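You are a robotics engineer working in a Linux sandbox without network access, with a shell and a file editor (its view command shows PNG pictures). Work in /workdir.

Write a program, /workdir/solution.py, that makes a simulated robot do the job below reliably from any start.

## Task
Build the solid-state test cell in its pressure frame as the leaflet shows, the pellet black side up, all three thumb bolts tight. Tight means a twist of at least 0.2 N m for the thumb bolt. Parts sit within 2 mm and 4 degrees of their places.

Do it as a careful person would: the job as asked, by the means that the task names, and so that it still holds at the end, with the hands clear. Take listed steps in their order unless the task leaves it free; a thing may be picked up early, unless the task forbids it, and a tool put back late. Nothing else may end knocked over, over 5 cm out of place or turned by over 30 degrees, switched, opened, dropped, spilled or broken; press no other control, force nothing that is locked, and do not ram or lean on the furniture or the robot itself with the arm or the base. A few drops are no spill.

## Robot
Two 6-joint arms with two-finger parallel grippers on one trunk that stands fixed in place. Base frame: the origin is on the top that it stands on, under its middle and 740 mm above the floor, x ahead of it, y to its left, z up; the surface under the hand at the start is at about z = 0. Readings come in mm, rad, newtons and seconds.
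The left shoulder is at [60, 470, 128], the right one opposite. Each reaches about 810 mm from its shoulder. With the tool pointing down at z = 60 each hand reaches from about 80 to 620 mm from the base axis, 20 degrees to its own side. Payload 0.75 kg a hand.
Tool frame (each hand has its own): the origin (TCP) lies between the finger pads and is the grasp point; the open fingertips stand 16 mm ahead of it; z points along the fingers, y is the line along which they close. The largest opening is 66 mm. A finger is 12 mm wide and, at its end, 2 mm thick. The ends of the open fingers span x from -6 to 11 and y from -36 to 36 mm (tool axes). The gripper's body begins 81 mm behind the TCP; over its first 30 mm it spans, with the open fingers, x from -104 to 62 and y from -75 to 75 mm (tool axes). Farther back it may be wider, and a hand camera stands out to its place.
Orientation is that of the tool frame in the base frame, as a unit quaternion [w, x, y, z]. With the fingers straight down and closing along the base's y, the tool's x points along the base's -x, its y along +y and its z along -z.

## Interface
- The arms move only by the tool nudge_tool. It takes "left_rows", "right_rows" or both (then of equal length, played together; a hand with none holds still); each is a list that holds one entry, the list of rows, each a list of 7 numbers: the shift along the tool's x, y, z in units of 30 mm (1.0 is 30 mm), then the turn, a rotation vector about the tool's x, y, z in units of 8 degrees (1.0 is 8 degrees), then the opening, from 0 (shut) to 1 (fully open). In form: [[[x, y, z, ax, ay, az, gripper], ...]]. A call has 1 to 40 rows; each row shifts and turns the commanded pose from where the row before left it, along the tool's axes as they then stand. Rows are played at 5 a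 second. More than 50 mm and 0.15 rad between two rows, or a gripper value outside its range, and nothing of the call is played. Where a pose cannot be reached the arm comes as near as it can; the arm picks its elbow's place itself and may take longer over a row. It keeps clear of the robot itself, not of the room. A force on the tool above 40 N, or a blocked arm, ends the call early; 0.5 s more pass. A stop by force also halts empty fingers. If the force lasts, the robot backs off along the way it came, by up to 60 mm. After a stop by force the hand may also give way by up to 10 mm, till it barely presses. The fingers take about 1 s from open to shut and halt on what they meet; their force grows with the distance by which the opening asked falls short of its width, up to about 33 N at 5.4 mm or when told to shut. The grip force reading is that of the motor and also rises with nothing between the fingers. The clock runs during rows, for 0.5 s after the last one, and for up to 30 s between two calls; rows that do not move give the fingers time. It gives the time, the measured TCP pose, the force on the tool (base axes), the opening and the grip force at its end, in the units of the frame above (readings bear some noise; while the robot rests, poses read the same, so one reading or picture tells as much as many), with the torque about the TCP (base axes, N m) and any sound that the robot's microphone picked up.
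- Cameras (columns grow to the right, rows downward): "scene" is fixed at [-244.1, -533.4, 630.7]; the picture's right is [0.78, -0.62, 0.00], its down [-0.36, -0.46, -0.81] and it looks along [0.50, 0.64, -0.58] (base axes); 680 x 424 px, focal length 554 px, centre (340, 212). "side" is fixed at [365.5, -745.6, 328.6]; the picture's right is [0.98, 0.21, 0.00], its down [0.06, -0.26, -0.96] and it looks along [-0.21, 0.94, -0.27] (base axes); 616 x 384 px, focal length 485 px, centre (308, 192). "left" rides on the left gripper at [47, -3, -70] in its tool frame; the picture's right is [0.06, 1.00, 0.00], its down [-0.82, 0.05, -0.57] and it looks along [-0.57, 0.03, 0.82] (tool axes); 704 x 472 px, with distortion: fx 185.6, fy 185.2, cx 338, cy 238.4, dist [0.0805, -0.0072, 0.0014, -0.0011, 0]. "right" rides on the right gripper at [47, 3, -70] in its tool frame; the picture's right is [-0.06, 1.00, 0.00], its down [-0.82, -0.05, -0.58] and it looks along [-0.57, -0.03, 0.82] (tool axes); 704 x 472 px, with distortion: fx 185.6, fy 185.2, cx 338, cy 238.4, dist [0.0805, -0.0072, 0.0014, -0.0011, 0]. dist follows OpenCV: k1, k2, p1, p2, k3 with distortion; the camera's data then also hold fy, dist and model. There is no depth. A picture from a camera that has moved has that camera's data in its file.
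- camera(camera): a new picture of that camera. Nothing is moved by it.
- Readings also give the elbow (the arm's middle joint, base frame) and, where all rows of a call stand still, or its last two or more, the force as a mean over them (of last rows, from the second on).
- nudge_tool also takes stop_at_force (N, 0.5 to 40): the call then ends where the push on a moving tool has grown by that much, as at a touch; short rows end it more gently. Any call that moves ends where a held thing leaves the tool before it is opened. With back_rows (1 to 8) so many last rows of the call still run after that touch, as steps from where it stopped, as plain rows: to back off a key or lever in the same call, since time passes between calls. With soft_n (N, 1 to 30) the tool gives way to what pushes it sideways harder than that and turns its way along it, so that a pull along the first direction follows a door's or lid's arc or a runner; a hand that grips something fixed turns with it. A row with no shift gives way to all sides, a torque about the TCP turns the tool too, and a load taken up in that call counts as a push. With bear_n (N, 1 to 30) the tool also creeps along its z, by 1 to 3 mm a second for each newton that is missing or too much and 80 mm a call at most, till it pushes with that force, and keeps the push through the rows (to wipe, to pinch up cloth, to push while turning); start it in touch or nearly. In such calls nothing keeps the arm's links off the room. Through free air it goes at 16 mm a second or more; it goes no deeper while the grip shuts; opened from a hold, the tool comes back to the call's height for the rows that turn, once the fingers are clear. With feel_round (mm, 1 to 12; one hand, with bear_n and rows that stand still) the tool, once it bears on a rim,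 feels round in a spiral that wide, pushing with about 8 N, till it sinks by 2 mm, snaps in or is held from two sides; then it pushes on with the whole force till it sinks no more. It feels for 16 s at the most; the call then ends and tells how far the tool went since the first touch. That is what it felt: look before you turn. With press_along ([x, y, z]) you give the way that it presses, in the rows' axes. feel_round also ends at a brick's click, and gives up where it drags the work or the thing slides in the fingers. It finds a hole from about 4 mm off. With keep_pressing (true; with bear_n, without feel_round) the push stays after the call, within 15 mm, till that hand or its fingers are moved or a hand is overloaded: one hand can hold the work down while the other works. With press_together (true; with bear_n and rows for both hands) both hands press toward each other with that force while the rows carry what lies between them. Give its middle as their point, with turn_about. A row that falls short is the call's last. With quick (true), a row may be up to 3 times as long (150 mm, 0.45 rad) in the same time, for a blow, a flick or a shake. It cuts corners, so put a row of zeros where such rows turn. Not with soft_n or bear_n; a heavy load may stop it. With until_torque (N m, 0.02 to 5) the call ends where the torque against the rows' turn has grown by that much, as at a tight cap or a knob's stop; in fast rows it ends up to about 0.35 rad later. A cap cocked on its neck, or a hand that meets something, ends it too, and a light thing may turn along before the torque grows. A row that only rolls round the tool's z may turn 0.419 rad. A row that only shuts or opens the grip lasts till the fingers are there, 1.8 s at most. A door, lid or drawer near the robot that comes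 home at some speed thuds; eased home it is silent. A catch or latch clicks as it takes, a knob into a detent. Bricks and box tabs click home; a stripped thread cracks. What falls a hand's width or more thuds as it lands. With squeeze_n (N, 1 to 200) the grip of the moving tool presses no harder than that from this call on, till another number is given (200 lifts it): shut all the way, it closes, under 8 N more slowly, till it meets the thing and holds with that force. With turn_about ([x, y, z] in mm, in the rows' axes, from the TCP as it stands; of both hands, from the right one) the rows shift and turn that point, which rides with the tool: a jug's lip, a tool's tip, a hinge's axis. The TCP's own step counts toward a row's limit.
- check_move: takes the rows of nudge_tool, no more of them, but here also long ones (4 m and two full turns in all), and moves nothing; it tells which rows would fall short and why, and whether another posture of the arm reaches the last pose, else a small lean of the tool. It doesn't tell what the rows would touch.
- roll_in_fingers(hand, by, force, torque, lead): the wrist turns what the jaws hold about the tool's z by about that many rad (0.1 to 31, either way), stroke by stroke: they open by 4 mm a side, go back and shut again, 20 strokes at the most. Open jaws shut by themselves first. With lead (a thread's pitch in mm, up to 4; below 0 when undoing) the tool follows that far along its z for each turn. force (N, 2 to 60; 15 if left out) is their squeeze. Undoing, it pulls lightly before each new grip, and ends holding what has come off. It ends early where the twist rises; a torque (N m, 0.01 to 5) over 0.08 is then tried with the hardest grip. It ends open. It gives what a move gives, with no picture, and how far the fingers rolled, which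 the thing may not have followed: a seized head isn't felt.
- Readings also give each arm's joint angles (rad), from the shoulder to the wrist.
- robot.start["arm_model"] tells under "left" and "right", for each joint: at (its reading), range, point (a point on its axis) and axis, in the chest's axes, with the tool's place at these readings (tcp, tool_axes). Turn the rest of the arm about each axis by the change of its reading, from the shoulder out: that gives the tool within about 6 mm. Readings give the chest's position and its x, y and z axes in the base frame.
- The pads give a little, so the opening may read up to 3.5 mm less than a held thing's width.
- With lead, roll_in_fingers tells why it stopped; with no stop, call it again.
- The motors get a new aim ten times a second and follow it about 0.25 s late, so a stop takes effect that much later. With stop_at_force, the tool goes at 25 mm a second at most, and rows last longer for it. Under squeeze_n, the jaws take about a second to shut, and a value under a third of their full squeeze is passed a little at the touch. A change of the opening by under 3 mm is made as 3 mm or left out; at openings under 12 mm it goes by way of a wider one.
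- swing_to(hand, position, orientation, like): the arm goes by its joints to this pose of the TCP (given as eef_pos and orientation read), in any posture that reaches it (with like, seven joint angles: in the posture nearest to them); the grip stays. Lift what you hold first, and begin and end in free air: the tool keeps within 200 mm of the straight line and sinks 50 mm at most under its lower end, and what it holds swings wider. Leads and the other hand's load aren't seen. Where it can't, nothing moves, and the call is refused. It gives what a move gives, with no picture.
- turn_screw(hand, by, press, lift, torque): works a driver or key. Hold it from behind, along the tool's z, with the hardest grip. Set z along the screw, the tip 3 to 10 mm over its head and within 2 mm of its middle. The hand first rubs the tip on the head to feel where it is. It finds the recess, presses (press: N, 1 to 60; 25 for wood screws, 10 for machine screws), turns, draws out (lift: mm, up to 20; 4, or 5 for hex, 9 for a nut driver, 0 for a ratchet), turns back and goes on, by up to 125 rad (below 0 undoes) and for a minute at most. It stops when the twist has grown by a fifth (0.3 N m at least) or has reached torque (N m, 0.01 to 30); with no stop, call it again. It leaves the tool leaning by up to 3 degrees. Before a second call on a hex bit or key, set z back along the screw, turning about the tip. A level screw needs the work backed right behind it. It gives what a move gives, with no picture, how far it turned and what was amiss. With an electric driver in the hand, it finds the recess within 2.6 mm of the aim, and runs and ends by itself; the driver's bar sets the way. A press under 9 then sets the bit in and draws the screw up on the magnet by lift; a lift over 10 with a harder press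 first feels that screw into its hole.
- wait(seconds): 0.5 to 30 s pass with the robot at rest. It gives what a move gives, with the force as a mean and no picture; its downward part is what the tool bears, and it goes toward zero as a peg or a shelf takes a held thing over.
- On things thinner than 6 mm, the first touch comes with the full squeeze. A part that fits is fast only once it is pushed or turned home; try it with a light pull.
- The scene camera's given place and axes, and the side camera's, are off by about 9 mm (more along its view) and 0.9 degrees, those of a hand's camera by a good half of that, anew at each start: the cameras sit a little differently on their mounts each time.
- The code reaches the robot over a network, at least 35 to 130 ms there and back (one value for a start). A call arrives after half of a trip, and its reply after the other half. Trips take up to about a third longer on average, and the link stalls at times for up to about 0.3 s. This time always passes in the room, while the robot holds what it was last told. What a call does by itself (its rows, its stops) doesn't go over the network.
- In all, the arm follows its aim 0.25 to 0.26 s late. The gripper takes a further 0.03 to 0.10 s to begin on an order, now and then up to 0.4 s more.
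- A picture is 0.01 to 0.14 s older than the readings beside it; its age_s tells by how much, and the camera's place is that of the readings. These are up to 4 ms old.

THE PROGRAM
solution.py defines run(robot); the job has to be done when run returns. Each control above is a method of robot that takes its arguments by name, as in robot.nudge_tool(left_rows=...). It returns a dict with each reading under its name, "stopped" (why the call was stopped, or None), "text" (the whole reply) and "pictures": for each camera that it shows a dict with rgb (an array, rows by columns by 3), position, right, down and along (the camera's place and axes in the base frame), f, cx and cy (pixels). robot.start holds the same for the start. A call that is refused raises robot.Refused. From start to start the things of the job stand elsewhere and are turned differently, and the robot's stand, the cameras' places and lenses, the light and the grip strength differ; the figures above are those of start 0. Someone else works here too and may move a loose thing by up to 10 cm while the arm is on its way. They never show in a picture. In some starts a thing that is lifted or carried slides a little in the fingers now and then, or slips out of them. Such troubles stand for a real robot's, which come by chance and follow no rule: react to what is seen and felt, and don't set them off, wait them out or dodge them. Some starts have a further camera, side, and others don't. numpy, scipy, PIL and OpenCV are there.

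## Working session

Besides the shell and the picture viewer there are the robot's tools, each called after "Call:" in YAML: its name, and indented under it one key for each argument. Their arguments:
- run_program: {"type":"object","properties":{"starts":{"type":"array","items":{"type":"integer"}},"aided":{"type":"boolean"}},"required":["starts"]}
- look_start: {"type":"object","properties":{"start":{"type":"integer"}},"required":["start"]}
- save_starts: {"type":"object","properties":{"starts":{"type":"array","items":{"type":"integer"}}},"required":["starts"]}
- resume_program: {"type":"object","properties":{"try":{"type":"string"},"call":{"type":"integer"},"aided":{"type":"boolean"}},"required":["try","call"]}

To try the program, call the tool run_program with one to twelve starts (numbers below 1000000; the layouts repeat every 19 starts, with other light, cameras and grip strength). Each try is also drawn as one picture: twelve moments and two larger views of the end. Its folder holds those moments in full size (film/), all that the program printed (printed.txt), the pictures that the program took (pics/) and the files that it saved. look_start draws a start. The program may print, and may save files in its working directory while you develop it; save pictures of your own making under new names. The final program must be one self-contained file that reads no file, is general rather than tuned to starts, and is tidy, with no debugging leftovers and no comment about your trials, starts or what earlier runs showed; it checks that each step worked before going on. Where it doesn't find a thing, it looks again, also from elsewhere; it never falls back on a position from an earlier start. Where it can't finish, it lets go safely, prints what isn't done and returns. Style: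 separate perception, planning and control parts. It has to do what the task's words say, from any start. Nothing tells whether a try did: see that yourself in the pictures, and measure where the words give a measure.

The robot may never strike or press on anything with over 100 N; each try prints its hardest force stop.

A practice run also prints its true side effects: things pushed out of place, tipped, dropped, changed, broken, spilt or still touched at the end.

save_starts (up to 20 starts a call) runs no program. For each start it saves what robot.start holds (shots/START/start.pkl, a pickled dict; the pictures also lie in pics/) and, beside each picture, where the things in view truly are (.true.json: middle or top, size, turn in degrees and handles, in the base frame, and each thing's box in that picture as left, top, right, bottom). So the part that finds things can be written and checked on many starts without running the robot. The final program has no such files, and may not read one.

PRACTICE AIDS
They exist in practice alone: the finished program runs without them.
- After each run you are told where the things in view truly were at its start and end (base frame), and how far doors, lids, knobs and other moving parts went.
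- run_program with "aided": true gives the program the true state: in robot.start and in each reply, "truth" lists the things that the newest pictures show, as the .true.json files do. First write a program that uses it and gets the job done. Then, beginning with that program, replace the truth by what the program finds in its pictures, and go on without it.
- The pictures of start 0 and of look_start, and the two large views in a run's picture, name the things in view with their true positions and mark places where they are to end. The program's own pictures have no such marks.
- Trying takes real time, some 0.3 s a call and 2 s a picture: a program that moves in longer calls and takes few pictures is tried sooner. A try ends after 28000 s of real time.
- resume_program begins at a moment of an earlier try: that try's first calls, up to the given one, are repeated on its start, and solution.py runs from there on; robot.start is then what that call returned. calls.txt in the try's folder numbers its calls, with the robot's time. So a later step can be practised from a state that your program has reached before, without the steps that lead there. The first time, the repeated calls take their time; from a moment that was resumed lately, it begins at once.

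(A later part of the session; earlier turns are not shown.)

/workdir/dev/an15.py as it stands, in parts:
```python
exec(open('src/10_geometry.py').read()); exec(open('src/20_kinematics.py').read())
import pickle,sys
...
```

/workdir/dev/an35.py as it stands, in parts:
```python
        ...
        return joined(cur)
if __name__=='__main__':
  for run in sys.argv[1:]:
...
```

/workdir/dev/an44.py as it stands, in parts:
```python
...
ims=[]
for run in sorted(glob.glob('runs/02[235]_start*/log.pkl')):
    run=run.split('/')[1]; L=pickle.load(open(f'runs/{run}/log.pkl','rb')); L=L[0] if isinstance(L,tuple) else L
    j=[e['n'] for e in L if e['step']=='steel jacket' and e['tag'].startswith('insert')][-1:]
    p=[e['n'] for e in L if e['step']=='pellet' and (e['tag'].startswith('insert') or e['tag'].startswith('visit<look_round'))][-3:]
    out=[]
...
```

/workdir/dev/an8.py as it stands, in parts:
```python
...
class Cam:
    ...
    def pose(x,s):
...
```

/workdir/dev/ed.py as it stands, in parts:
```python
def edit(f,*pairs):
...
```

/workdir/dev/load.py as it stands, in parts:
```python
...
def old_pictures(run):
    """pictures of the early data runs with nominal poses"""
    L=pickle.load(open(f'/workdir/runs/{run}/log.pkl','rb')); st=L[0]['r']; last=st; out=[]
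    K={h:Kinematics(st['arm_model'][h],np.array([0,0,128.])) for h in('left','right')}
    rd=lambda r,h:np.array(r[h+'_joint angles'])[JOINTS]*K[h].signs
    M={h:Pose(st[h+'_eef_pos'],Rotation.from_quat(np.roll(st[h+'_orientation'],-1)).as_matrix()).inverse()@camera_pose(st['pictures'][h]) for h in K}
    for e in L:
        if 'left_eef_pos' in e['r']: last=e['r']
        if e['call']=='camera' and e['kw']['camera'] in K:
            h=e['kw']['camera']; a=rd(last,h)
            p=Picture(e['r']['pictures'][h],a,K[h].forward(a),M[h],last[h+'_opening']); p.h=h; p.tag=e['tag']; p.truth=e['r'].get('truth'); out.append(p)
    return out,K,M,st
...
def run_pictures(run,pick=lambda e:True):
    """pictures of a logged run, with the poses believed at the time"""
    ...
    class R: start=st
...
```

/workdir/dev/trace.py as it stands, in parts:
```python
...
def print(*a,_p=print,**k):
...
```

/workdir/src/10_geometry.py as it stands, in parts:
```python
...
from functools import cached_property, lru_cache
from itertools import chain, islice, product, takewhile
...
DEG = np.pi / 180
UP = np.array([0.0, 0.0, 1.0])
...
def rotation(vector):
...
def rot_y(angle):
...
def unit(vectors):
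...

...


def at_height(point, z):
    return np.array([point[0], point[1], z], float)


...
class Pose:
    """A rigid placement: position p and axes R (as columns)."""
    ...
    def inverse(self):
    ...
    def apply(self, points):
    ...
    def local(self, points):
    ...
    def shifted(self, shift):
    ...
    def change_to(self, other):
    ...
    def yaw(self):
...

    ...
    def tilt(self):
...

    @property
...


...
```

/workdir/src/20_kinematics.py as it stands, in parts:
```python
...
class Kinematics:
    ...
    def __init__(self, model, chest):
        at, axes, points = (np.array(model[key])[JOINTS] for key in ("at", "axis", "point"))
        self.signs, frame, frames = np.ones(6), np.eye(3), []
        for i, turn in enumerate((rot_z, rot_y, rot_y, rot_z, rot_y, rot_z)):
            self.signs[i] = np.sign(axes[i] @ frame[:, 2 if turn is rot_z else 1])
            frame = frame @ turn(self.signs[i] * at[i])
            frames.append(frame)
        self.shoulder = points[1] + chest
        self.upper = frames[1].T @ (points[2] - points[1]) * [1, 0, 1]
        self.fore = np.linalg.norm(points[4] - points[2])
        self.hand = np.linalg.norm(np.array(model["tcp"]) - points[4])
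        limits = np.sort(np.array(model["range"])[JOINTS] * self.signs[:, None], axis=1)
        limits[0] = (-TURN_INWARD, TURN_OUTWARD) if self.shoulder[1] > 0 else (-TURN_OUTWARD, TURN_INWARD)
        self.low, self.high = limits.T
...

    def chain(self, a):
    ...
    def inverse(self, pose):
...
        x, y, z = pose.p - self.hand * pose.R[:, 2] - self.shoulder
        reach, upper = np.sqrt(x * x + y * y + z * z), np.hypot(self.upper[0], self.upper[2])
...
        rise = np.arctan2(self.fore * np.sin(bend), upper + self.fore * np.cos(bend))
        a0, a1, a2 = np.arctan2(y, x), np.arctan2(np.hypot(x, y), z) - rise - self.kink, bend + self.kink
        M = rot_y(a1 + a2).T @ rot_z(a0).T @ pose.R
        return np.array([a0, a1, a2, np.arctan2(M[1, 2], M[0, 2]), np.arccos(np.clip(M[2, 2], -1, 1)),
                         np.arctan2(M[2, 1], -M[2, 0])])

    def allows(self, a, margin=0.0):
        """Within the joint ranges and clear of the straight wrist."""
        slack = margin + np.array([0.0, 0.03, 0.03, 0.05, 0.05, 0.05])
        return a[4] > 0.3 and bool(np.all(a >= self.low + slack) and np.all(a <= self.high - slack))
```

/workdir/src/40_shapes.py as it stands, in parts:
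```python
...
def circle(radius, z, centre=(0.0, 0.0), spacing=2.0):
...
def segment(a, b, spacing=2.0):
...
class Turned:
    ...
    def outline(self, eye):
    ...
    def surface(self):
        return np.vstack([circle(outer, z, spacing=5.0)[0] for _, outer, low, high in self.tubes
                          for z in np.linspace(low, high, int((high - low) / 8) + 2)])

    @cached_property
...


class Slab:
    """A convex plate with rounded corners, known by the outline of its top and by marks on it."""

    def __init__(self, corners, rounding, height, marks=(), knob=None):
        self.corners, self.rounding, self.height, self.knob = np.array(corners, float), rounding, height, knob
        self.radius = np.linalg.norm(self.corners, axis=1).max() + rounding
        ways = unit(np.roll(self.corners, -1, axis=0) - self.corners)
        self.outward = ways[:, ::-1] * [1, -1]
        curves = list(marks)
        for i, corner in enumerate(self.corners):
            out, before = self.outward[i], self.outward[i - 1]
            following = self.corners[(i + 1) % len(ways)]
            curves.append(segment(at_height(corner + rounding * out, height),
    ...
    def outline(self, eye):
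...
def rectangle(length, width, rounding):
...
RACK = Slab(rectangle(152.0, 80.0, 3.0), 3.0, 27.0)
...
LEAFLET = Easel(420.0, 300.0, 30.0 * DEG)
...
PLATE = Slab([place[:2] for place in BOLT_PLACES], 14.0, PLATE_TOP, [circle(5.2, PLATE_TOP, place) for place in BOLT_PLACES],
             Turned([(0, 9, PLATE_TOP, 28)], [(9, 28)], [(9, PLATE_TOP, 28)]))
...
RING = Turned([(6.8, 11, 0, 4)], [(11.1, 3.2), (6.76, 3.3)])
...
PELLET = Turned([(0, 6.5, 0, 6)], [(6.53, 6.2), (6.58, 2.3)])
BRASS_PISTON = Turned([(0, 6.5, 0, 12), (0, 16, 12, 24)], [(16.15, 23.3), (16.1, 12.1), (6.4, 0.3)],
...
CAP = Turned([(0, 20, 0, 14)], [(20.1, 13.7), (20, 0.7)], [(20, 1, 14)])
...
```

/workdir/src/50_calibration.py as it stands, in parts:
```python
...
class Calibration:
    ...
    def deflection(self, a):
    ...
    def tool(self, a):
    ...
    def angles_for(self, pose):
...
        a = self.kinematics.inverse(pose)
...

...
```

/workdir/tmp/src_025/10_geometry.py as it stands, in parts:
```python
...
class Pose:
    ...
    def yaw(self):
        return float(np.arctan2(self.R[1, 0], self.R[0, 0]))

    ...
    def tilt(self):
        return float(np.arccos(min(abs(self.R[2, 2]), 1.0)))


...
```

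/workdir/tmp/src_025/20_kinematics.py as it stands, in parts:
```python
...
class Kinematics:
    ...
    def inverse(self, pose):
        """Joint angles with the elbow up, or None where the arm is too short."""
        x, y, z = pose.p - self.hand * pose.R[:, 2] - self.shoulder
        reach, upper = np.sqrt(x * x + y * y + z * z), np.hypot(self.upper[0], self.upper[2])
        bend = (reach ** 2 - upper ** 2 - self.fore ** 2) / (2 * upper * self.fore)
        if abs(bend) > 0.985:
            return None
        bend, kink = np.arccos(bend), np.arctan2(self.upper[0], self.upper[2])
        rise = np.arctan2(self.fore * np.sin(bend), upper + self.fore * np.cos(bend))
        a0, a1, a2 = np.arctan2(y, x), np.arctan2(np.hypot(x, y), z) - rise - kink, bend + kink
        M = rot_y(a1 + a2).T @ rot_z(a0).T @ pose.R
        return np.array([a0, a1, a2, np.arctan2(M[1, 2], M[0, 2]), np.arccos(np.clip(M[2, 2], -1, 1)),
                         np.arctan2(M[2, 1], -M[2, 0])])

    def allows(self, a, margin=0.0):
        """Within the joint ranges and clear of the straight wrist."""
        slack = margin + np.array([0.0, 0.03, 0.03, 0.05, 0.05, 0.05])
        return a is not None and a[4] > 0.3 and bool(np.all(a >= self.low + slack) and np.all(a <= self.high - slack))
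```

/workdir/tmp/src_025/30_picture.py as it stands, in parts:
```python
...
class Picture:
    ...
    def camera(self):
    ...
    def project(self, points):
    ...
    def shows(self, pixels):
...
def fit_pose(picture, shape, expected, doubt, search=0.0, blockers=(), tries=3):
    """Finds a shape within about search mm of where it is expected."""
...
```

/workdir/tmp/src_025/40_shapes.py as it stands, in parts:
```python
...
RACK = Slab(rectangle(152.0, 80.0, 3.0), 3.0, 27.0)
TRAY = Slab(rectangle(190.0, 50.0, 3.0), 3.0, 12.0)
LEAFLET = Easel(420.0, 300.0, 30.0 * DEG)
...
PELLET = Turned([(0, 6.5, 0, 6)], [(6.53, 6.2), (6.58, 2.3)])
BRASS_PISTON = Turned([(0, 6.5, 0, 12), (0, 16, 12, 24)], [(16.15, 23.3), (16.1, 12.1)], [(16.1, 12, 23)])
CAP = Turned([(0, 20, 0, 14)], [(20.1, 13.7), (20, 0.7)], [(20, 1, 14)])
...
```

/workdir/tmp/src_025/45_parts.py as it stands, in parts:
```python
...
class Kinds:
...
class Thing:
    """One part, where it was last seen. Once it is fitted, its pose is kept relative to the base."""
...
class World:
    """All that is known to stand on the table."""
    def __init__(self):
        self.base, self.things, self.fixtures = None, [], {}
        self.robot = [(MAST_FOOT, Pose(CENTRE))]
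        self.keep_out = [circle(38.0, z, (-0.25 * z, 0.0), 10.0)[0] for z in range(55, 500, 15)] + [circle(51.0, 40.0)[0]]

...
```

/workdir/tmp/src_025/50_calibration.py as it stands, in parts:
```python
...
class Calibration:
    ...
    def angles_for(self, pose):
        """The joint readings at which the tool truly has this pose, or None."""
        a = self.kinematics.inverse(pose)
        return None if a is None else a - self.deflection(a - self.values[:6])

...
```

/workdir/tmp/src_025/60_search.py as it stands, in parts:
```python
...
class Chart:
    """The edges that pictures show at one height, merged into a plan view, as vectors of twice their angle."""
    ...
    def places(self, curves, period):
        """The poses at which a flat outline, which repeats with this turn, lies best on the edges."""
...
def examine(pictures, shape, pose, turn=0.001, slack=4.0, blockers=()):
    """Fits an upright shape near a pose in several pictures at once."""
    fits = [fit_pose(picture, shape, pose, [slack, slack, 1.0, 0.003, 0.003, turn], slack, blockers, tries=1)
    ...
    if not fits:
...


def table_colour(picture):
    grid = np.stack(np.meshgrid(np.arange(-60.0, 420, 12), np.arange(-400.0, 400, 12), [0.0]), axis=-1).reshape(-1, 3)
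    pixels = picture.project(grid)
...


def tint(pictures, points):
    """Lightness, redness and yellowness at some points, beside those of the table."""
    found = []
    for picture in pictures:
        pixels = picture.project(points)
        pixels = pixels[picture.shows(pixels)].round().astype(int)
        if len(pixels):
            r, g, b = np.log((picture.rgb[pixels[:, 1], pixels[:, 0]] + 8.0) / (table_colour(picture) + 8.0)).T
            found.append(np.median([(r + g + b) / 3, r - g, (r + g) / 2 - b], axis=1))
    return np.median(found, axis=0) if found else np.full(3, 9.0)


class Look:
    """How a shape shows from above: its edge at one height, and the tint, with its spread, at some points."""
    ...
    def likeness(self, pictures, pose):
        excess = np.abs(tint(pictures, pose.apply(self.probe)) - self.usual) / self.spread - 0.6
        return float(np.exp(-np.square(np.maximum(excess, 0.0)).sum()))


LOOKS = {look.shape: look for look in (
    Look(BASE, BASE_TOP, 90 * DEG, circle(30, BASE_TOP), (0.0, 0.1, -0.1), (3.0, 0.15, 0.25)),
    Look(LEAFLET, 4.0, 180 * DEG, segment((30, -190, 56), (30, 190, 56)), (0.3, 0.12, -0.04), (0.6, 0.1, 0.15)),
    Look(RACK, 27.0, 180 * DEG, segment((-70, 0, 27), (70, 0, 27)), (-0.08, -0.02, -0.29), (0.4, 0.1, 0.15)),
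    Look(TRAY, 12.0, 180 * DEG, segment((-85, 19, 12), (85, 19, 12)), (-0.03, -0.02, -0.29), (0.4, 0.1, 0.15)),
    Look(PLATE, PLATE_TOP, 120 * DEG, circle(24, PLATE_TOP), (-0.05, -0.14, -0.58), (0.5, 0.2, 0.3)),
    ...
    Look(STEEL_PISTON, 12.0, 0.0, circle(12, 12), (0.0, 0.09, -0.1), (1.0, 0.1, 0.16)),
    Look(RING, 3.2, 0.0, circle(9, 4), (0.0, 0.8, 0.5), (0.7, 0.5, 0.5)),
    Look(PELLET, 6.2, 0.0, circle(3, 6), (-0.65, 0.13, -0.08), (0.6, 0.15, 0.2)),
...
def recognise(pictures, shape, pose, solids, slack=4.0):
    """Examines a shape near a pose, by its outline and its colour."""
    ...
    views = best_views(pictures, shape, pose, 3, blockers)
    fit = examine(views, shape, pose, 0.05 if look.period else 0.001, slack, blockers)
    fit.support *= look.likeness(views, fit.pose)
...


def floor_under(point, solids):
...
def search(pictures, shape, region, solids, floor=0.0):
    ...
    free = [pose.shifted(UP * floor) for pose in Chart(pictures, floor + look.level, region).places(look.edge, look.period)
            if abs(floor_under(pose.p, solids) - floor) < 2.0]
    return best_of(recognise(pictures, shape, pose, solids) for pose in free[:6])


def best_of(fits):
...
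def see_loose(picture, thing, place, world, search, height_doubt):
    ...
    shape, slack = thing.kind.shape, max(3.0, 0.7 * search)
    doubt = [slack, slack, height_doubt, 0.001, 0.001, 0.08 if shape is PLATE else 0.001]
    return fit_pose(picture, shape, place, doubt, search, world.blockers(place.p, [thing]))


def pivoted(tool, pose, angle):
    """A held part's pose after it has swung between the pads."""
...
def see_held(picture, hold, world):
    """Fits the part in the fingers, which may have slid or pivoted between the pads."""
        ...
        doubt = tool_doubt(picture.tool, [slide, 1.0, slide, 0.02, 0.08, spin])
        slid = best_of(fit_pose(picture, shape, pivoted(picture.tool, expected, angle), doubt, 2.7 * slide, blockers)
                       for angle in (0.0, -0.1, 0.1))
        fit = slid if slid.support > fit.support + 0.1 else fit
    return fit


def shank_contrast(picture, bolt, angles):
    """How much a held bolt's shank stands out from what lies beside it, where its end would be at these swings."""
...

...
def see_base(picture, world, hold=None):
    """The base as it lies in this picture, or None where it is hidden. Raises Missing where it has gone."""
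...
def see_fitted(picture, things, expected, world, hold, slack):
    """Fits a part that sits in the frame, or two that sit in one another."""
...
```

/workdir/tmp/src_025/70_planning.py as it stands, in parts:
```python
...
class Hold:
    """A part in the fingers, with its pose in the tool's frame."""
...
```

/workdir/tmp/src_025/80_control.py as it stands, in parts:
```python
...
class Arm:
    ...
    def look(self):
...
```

```bash
cd /workdir; cp -r src tmp/src_025; cat > tmp/e1.py <<'E'
exec(open('/workdir/dev/ed.py').read())
edit('10_geometry.py',
('from dataclasses import dataclass\n','from dataclasses import dataclass, replace\n'),
('''def at_height(point, z):''','''def turn_between(a, b):
    """The shortest turn that takes one direction to another."""
    axis = np.cross(a, b)
    return rotation(unit(axis) * np.arctan2(np.linalg.norm(axis), a @ b))


def at_height(point, z):'''),
('''        return float(np.arctan2(self.R[1, 0], self.R[0, 0]))''','''        return float(np.arctan2(-self.R[0, 1], self.R[1, 1]))'''),
('''        return float(np.arccos(min(abs(self.R[2, 2]), 1.0)))
''','''        return float(np.arccos(np.clip(self.R[2, 2], -1.0, 1.0)))

    @property
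    def fallen(self):
        return self.tilt > 20 * DEG
'''))
edit('20_kinematics.py',
('''        self.low, self.high = limits.T
''','''        self.low, self.high = limits.T
        self.kink = np.arctan2(self.upper[0], self.upper[2])
        self.low[2] = self.kink + 0.14          # short of the stretched elbow
'''),
('''        """Joint angles with the elbow up, or None where the arm is too short."""''','''        """Joint angles with the elbow up; with the elbow stretched where the arm is too short."""'''),
('''        bend = (reach ** 2 - upper ** 2 - self.fore ** 2) / (2 * upper * self.fore)
        if abs(bend) > 0.985:
            return None
        bend, kink = np.arccos(bend), np.arctan2(self.upper[0], self.upper[2])
''','''        bend = np.arccos(np.clip((reach ** 2 - upper ** 2 - self.fore ** 2) / (2 * upper * self.fore), -1.0, 1.0))
'''),
('- rise - kink, bend + kink','- rise - self.kink, bend + self.kink'),
('return a is not None and a[4] > 0.3 and','return a[4] > 0.3 and'))
edit('50_calibration.py',
('''        """The joint readings at which the tool truly has this pose, or None."""''','''        """The joint readings at which the tool truly has this pose."""'''),
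('''        return None if a is None else a - self.deflection(a - self.values[:6])''','''        return a - self.deflection(a - self.values[:6])'''))
edit('40_shapes.py',
('TRAY = Slab(rectangle(190.0, 50.0, 3.0), 3.0, 12.0)','TRAY = Slab(rectangle(190.0, 50.0, 3.0), 3.0, 14.0)'),
('[(16.15, 23.3), (16.1, 12.1)], [(16.1, 12, 23)])','[(16.15, 23.3), (16.1, 12.1), (6.4, 0.3)],\n                      [(16.1, 12, 23), (6.5, 1, 12)])'),
('''                          for z in np.linspace(low, high, int((high - low) / 8) + 2)])
''','''                          for z in np.linspace(low, high, int((high - low) / 8) + 2)])

    @cached_property
    def rests(self):
        """The poses, other than upright, in which it stays on a level top; the least tilted first."""
        inner, outer, low, high = np.transpose(self.tubes)
        centre = np.array([0.0, np.average((low + high) / 2, weights=(outer ** 2 - inner ** 2) * (high - low))])
        hull = ConvexHull(np.c_[np.r_[outer, outer, -outer, -outer], np.r_[low, high, low, high]])
        rests = [Pose(-offset * UP, rot_y(np.arctan2(abs(out), -up)))
                 for (out, up, offset), (a, b) in zip(hull.equations, hull.points[hull.simplices])
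                 if out > -1e-6 and up > -0.99 and 0.0 < (centre - a) @ (b - a) < (b - a) @ (b - a)]
        return sorted(rests, key=lambda rest: rest.tilt)
'''))
E
python3 tmp/e1.py; python3 - <<'E'
exec(open('/workdir/dev/load.py').read())
for k in vars(Kinds).values():
    if isinstance(k,Kind) and k.shape is not PLATE: print(k.name,[(round(r.tilt/DEG,1),round(r.p[2],1)) for r in k.shape.rests])
E
cat dev/zh.py; grep -n "held" runs/025_start59/notes.txt | awk '$1' | sed -n 1,60p | cut -c1-130 | awk '{print}' | tail -32
```

```text
white cup [(90.0, np.float64(20.0)), (180.0, np.float64(14.0))]
steel piston [(90.0, np.float64(16.0)), (110.2, np.float64(19.2)), (180.0, np.float64(38.0))]
lower seal ring [(90.0, np.float64(11.0)), (180.0, np.float64(4.0))]
cell body [(98.9, np.float64(20.7)), (180.0, np.float64(38.0))]
steel jacket [(90.0, np.float64(20.0)), (180.0, np.float64(24.0))]
pellet [(90.0, np.float64(6.5)), (180.0, np.float64(6.0))]
upper seal ring [(90.0, np.float64(11.0)), (180.0, np.float64(4.0))]
brass piston [(51.6, np.float64(5.1)), (90.0, np.float64(16.0)), (180.0, np.float64(24.0))]
black cap [(90.0, np.float64(20.0)), (180.0, np.float64(14.0))]
spacer sleeve [(90.0, np.float64(7.0)), (180.0, np.float64(91.0))]
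thumb bolt [(84.8, np.float64(3.0)), (180.0, np.float64(119.0))]
exec(open('/workdir/dev/load.py').read())
# usage: zh.py run half n...  (zoom on the held part's underside, with its outline; plain below)
run,half=sys.argv[1],float(sys.argv[2]); ns=[int(a) for a in sys.argv[3:]]
P=list(run_pictures(run,lambda e:e['n'] in ns)); A=[];B=[]
K={k.name:k for k in vars(Kinds).values() if isinstance(k,Kind)}
for p in P:
    name,hp,hR=p.e['hold']; pose=p.tool@Pose(hp,hR); sh=K[name].shape
    pts,_=visible_outline(p,sh,pose,[]); c=pose.apply(UP*min(sh.height/2,30))
    A.append(zoom(p,c,half,400,'#%d'%p.e['n'],pts)); B.append(zoom(p,c,half,400,'#%d'%p.e['n']))
sheet(A+B,len(P),'/workdir/tmp/z.png')
172: 714   held #99 [-0.38, -0.03, 0.27] [-0.0, -0.11, -0.0] 0.8 82 z 15.0
182: 749   held #104 [0.37, -0.13, 0.77] [0.51, -0.14, 0.0] 0.34 113 z 38.85
185: 757   held #105 [1.27, 0.91, -0.07] [-0.23, -0.15, -0.0] 0.37 115 z 23.8
188: 767   held #106 [1.52, 0.89, 0.32] [-0.4, 0.27, -0.0] 0.34 112 z 23.17
191: 773   held #107 [2.34, 0.69, 0.02] [-0.08, 0.59, 0.0] 0.34 113 z 23.54
194: 782   held #108 [1.19, 0.83, 0.17] [-0.27, -0.05, -0.0] 0.35 109 z 23.39
197: 791   held #109 [1.69, 0.32, -0.02] [-0.14, 0.87, 0.0] 0.31 108 z 23.15
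200: 800   held #110 [0.85, -0.15, 0.12] [0.51, 0.41, 0.0] 0.36 114 z 23.39
203: 803   held #111 [1.37, -0.13, -0.01] [0.5, 0.72, 0.0] 0.35 114 z 23.12
206: 812   held #112 [2.64, 0.19, -0.33] [0.35, 0.44, 0.0] 0.36 113 z 23.69
209: 821   held #113 [0.32, 0.44, 0.37] [0.16, -0.28, 0.0] 0.36 111 z 22.75
212: 830   held #114 [1.64, 0.02, 0.61] [0.38, 0.62, 0.0] 0.41 115 z 22.76
215: 840   held #115 [1.08, 0.79, -0.25] [-0.07, -0.29, -0.0] 0.37 111 z 23.57
218: 852   held #116 [0.43, 0.17, 1.59] [0.01, 0.15, 0.0] 0.69 114 z 41.51
220: 866   held #117 [-0.24, -0.56, 3.13] [0.54, -0.87, -0.0] 0.8 87 z 11.66
222: 879   held #118 [-0.36, 0.13, 1.39] [-0.25, 0.25, -0.0] 0.87 87 z 10.47
228: 909   held #122 [-0.51, -0.07, -0.34] [0.03, -0.5, 0.0] 0.61 112 z 41.73
231: 919   held #123 [1.14, 0.64, -0.56] [-0.32, 0.45, -0.0] 0.63 91 z 16.57
241: 949   held #128 [0.13, 0.02, 0.29] [0.07, -0.43, -0.0] 0.84 112 z 39.64
244: 963   held #129 [-0.57, -0.19, 0.04] [0.12, -0.44, -0.0] 0.85 90 z 16.18
254: 993   held #134 [0.02, 0.15, 0.08] [-0.1, 0.04, -0.29] 0.71 126 z 16.09
261:1030   held #138 [0.02, 0.07, 0.11] [-0.06, -0.25, -0.03] 0.83 87 z 124.71
264:1043   held #139 [0.05, -0.03, 0.05] [0.01, 0.25, 0.12] 0.85 87 z 100.78
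274:1077   held #144 [-1.32, 0.2, 0.3] [-0.29, -0.73, 0.09] 0.91 105 z 132.36
275:1080   held #145 [-0.95, -0.1, 0.41] [0.02, -0.45, 0.0] 0.93 105 z 133.6
280:1105   held #146 [-0.93, 0.09, 0.28] [0.0, -0.24, 0.0] 0.84 41 z 13.78
292:1137   held #151 [-1.18, 0.3, 0.46] [-0.41, -0.58, 0.09] 0.8 102 z 133.59
293:1139   held #152 [-0.34, 0.05, 0.13] [-0.03, -0.15, 0.01] 0.91 102 z 132.24
298:1167   held #153 [-0.7, -0.18, -0.04] [0.1, -0.15, -0.02] 0.89 40 z 13.78
310:1194   held #158 [-2.01, -0.2, -0.08] [0.18, -0.97, 0.0] 0.91 87 z 134.25
311:1196   held #159 [-0.7, -0.46, -0.06] [0.2, -0.37, 0.0] 0.91 85 z 134.64
316:1224   held #160 [-0.73, -0.14, 0.23] [0.09, 0.07, 0.0] 0.96 40 z 13.41
```

```bash
cd /workdir; cat > tmp/e2.py <<'E'
exec(open('/workdir/dev/ed.py').read())
edit('40_shapes.py',
('''                 if out > -1e-6 and up > -0.99 and 0.0 < (centre - a) @ (b - a) < (b - a) @ (b - a)]
''','''                 if (out > 0.1 or (up > 0.99 and len(self.tubes) > 1)) and 0 < (centre - a) @ (b - a) < (b - a) @ (b - a)]
'''),
('''    @cached_property
    def rests(self):''','''    @cached_property
    def core(self):
        """Points inside the material."""
        return np.vstack([circle((inner + outer) / 2, z)[0] for inner, outer, low, high in self.tubes
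                          for z in np.linspace(low, high, 5)[1:-1]])

    @cached_property
    def rests(self):'''),
('''    """A convex plate with rounded corners, known by the outline of its top and by marks on it."""
''','''    """A convex plate with rounded corners, known by the outline of its top and by marks on it."""

    rests = ()
'''))
edit('60_search.py',
('''def table_colour(picture):
''','''@lru_cache(maxsize=40)
def table_colour(picture):
'''),
('''def tint(pictures, points):
    """Lightness, redness and yellowness at some points, beside those of the table."""
    found = []
    for picture in pictures:
        pixels = picture.project(points)
        pixels = pixels[picture.shows(pixels)].round().astype(int)
        if len(pixels):
            r, g, b = np.log((picture.rgb[pixels[:, 1], pixels[:, 0]] + 8.0) / (table_colour(picture) + 8.0)).T
            found.append(np.median([(r + g + b) / 3, r - g, (r + g) / 2 - b], axis=1))
    return np.median(found, axis=0) if found else np.full(3, 9.0)
''','''def tints(picture, points):
    """Lightness, redness and yellowness at each point, beside those of the table; and which points show."""
    pixels = picture.project(points)
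    shown = picture.shows(pixels)
    columns, rows = (pixels * shown[:, None]).round().astype(int).T
    r, g, b = np.log((picture.rgb[rows, columns] + 8.0) / (table_colour(picture) + 8.0)).T
    return np.c_[(r + g + b) / 3, r - g, (r + g) / 2 - b], shown


def tint(pictures, points):
    found = [np.median(values[shown], axis=0) for values, shown in (tints(p, points) for p in pictures) if shown.any()]
    return np.median(found, axis=0) if found else np.full(3, 9.0)


def clutter(pictures):
    """The points of the table's top that most pictures show in another hue than its own."""
    grid = np.array(list(product(np.arange(60.0, 500, 12), np.arange(-480.0, 481, 12), [0.0])))
    votes = np.zeros(len(grid))
    for picture in pictures:
        values, shown = tints(picture, grid)
        odd = (np.abs(values[:, 1:]) > [0.09, 0.16]).any(axis=1)
        votes += shown * unit(picture.camera.p - grid)[:, 2] ** 4 * np.where(odd, 1.0, -1.0)
    return grid[votes > 0]
'''),
('''        excess = np.abs(tint(pictures, pose.apply(self.probe)) - self.usual) / self.spread - 0.6
''','''        probe, spread = (self.shape.core, 1.5 * self.spread) if pose.fallen else (self.probe, self.spread)
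        excess = np.abs(tint(pictures, pose.apply(probe)) - self.usual) / spread - 0.6
'''),
('Look(TRAY, 12.0, 180 * DEG, segment((-85, 19, 12), (85, 19, 12))','Look(TRAY, 14.0, 180 * DEG, segment((-85, 19, 14), (85, 19, 14))'),
('(0.0, 0.8, 0.5), (0.7, 0.5, 0.5))','(0.0, 0.8, 0.5), (0.9, 0.28, 0.5))'),
('''    """Fits an upright shape near a pose in several pictures at once."""''','''    """Fits a shape that rests near a pose, in several pictures at once."""'''),
('''    fit = examine(views, shape, pose, 0.05 if look.period else 0.001, slack, blockers)''','''    fit = examine(views, shape, pose, 0.05 if look.period or pose.fallen else 0.001, slack, blockers)'''),
('''            if abs(floor_under(pose.p, solids) - floor) < 2.0]
    return best_of(recognise(pictures, shape, pose, solids) for pose in free[:6])
''','''            if abs(floor_under(pose.p, solids) - floor) < 0.6]
    return best_of(recognise(pictures, shape, pose, solids) for pose in free[:6])


def search_fallen(pictures, shape, region, solids, floor):
    """The best sighting of a round part that lies on its side or on its head."""
    poses = []
    for rest in shape.rests:
        middle = rest.apply(UP * shape.height / 2)
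        points, tangents = shape.outline(rest.local(middle + 1000.0 * UP))
        edge = rest.apply(points) - middle, tangents @ rest.R.T
        poses += [place.shifted(UP * floor) @ rest.shifted(-at_height(middle, 0.0))
                  for place in Chart(pictures, floor + middle[2], region).places(edge, 360 * DEG)
                  if abs(floor_under(place.p, solids) - floor) < 0.6][:6]
    return best_of(recognise(pictures, shape, pose, solids) for pose in poses)
'''),
('''0.08 if shape is PLATE else 0.001]
    return fit_pose(picture, shape, place, doubt, search''','''0.08 if shape is PLATE or place.fallen else 0.001]
    return fit_pose(picture, shape, place, doubt, search'''),
('''        slid = best_of(fit_pose(picture, shape, pivoted(picture.tool, expected, angle), doubt, 2.7 * slide, blockers)
                       for angle in (0.0, -0.1, 0.1))
''','''        starts = [pivoted(picture.tool, expected.shifted(-UP * sunk * slide), angle)
                  for sunk in (0.0, 2.0, 4.0) for angle in (0.0, -0.1, 0.1)]
        slid = best_of(fit_pose(picture, shape, start, doubt, 2.0 * slide, blockers) for start in starts)
'''),
('''def shank_contrast(''','''def shows_ring(picture, pose):
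    return LOOKS[RING].likeness([picture], pose) > 0.5


def shows_pellet(picture, top):
    """The bore ends in plain black at this point. Empty, it shows its brown wall or the bright piston."""
    sight = top - picture.camera.p
    beyond = np.clip(22.0 * np.hypot(sight[0], sight[1]) / -sight[2] - 1.5, 0.0, 4.2)
    lightness, _, yellowness = tint([picture], circle(1.0, top[2], top + beyond * unit(at_height(sight, 0.0)))[0])
    return lightness < -0.88 and yellowness < 0.07


def shank_contrast('''))
E
python3 tmp/e2.py; cat > dev/an45.py <<'E'
exec(open('/workdir/dev/load.py').read())
K={k.name:k for k in vars(Kinds).values() if isinstance(k,Kind)}
def world_of(e):
    w=World(); w.base=Pose(*e['base'])
    for n,p,R,f in e['things']:
        t=Thing(K[n],Pose(p,R)); t.fitted=w.base.inverse()@t.pose if f else None; w.things.append(t)
    for s,(p,R) in zip((RACK,TRAY,LEAFLET),e['fixtures']): w.fixtures[s]=Pose(p,R)
    return w
if __name__=='__main__':
  for run,ns in (('025_start59',range(104,117)),('025_start64',range(40,52))):
    for p in run_pictures(run,lambda e:e['n'] in ns and e['hold']):
        w=world_of(p.e); k=K[p.e['hold'][0]]; th=[t for t in w.things if t.kind is k and t.fitted is None][0]
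        h=Hold(th,Pose(*p.e['hold'][1:]),0.85,None); f=see_held(p,h,w); print(run,p.e['n'],k.name,(p.tool@h.pose).change_to(f.pose)*[1,1,1,57,57,57],round(f.support,2))
  for run in sorted(glob.glob('runs/02[235]_start*/log.pkl')):
    run=run.split('/')[1]; L=pickle.load(open(f'runs/{run}/log.pkl','rb')); L=L[0] if isinstance(L,tuple) else L
    j=[e['n'] for e in L if e['step']=='steel jacket' and e['tag'].startswith('insert')][-1:]
    pp=[e['n'] for e in L if e['step']=='pellet' and (e['tag'].startswith('insert') or e['tag'].startswith('visit<look_round'))][-3:]
    out=[]
    for q in run_pictures(run,lambda e:e['n'] in j+pp):
        w=world_of(q.e); mates=[t for t in w.things if t.kind is Kinds.body]+[t for t in w.things if t.kind is Kinds.jacket and t.fitted]
        base=see_base(q,w) or w.base
        fit=see_fitted(q,mates,base@mates[0].fitted,w,None,0.7); top=(base@Pose(at_height(base.local(fit.pose.p),71.))).p
        out.append('%s%d:%d'%(q.e['step'][-6:-5].upper()+q.tag[0],q.e['n'],shows_pellet(q,top)))
    if out: print(run,*out)
E
python3 dev/an45.py
```

```text
025_start59 104 spacer sleeve [-0.2   0.49 -7.42  0.29  0.12  0.  ] 0.59
025_start59 105 spacer sleeve [-3.75 -1.18 -6.92 -0.76  2.2   0.  ] 0.6
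025_start59 106 spacer sleeve [-3.82 -1.14 -6.89 -0.74  2.24 -0.  ] 0.63
025_start59 107 spacer sleeve [-4.53 -1.99 -6.84 -1.3   2.7   0.  ] 0.62
025_start59 108 spacer sleeve [-3.73 -1.26 -7.07 -0.85  2.24  0.  ] 0.61
025_start59 109 spacer sleeve [-4.32 -2.28 -6.46 -1.42  2.44  0.01] 0.6
025_start59 110 spacer sleeve [-3.72 -0.5  -6.52 -0.26  2.01 -0.  ] 0.63
025_start59 111 spacer sleeve [-4.43 -1.03 -6.33 -0.57  2.45 -0.01] 0.62
025_start59 112 spacer sleeve [-4.99 -2.96 -6.84 -1.93  3.05  0.01] 0.64
025_start59 113 spacer sleeve [-4.1   0.09 -6.47  0.13  2.28 -0.01] 0.63
025_start59 114 spacer sleeve [-1.9  -0.94 -7.51 -0.71  1.29  0.01] 0.63
025_start59 115 spacer sleeve [-4.42 -1.48 -6.85 -0.97  2.65  0.02] 0.61
025_start59 116 spacer sleeve [ 0.59  0.1  -8.02 -0.02 -0.12  0.  ] 0.82
025_start64 40 white cup [ 0.01  0.06 -0.07  0.19 -0.25 -0.  ] 0.82
025_start64 41 white cup [ 0.14 -0.19 -0.22 -0.31 -0.42 -0.  ] 0.94
025_start64 46 steel piston [-0.7   0.04 -1.4   0.11  0.37 -0.  ] 0.91
025_start64 47 steel piston [-0.76 -0.43  0.78 -0.18  0.7   0.  ] 0.93
025_start64 48 steel piston [-0.3   0.09  0.52 -0.18  0.41 -0.  ] 0.92
025_start64 49 steel piston [ 1.81  0.19 -2.28  0.12 -1.93  0.  ] 0.89
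025_start64 50 steel piston [-0.54 -0.09  0.82 -0.01  0.3   0.  ] 0.91
023_start39 Ji89:0 Pv118:0 Pv119:0 Pv120:0
023_start40 Ji70:0
023_start41 Ji76:0 Pi82:1
023_start46 Ji70:0 Pi76:1
023_start50 Ji70:0 Pi78:1
023_start53 Ji70:0 Pi76:1
023_start54 Ji70:0 Pi78:1
025_start58 Ji70:0 Pv115:0 Pv116:0 Pv117:1
025_start59 Ji70:0 Pi76:1
025_start60 Ji126:0 Pi132:1
025_start62 Ji66:0 Pv111:0 Pv112:0 Pv113:0
025_start64 Ji69:0 Pi75:1
025_start68 Ji78:0 Pi84:1
025_start72 Ji70:0 Pi76:1
025_start74 Ji60:0 Pi70:1
```

```bash
cd /workdir; cat > dev/an46.py <<'E'
exec(open('/workdir/dev/an45.py').read().split("if __name__")[0])
_t=tint
for run in sorted(glob.glob('runs/02[235]_start*/log.pkl')):
    run=run.split('/')[1]; L=pickle.load(open(f'runs/{run}/log.pkl','rb')); L=L[0] if isinstance(L,tuple) else L
    j=[e['n'] for e in L if e['step']=='steel jacket' and e['tag'].startswith('insert')][-1:]
    pp=[e['n'] for e in L if e['step']=='pellet' and (e['tag'].startswith('insert') or e['tag'].startswith('visit<look_round'))][-3:]
    out=[]
    for q in run_pictures(run,lambda e:e['n'] in j+pp):
        w=world_of(q.e); mates=[t for t in w.things if t.kind is Kinds.body]+[t for t in w.things if t.kind is Kinds.jacket and t.fitted]
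        base=see_base(q,w) or w.base
        fit=see_fitted(q,mates,base@mates[0].fitted,w,None,0.7); top=(base@Pose(at_height(base.local(fit.pose.p),71.))).p
        def tint(ps,pts):
            r=_t(ps,pts); rim=_t(ps,circle(13.4,81,top)[0]); s=unit(q.camera.p-top); out.append('%s%d(%d): %.2f %.2f rim %.2f |'%(q.e['step'][-6:-5].upper()+q.tag[0],q.e['n'],np.degrees(np.arccos(s[2])),r[0],r[2],rim[0])); return r
        shows_pellet(q,top)
    if out: print(run[2:],*out)
E
python3 dev/an46.py
```

```text
3_start39 Ji89(32): -1.77 0.33 rim 0.10 | Pv118(10): -0.32 -0.09 rim 0.41 | Pv119(4): 0.12 -0.09 rim 0.39 | Pv120(15): -0.73 0.05 rim 0.25 |
3_start40 Ji70(21): -1.32 0.24 rim 0.11 |
3_start41 Ji76(20): -1.32 0.27 rim 0.13 | Pi82(16): -1.17 -0.08 rim 0.25 |
3_start46 Ji70(18): -1.08 0.21 rim 0.21 | Pi76(15): -1.03 -0.10 rim 0.26 |
3_start50 Ji70(16): -0.77 0.08 rim 0.22 | Pi78(14): -1.00 -0.07 rim 0.25 |
3_start53 Ji70(25): -1.37 0.38 rim 0.04 | Pi76(21): -1.23 -0.04 rim 0.11 |
3_start54 Ji70(32): -2.13 0.34 rim 0.06 | Pi78(16): -1.50 -0.08 rim -0.02 |
5_start58 Ji70(11): -0.35 -0.05 rim 0.24 | Pv115(8): -0.87 -0.08 rim 0.28 | Pv116(8): -0.80 -0.07 rim 0.34 | Pv117(9): -1.01 -0.07 rim 0.18 |
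5_start59 Ji70(22): -1.39 0.30 rim 0.14 | Pi76(19): -1.11 -0.09 rim 0.25 |
5_start60 Ji126(21): -1.30 0.29 rim 0.11 | Pi132(19): -1.16 -0.08 rim 0.25 |
5_start62 Ji66(23): -0.98 0.27 rim 0.14 | Pv111(9): -0.24 -0.09 rim 0.34 | Pv112(8): -0.28 -0.08 rim 0.20 | Pv113(7): -0.19 -0.08 rim 0.19 |
5_start64 Ji69(22): -1.11 0.25 rim 0.11 | Pi75(19): -1.56 -0.07 rim -0.01 |
5_start68 Ji78(17): -0.85 0.17 rim 0.15 | Pi84(14): -1.10 -0.10 rim 0.19 |
5_start72 Ji70(21): -1.26 0.34 rim 0.03 | Pi76(18): -1.24 -0.06 rim 0.09 |
5_start74 Ji60(9): -0.25 -0.08 rim 0.23 | Pi70(26): -1.19 -0.07 rim 0.18 |
```

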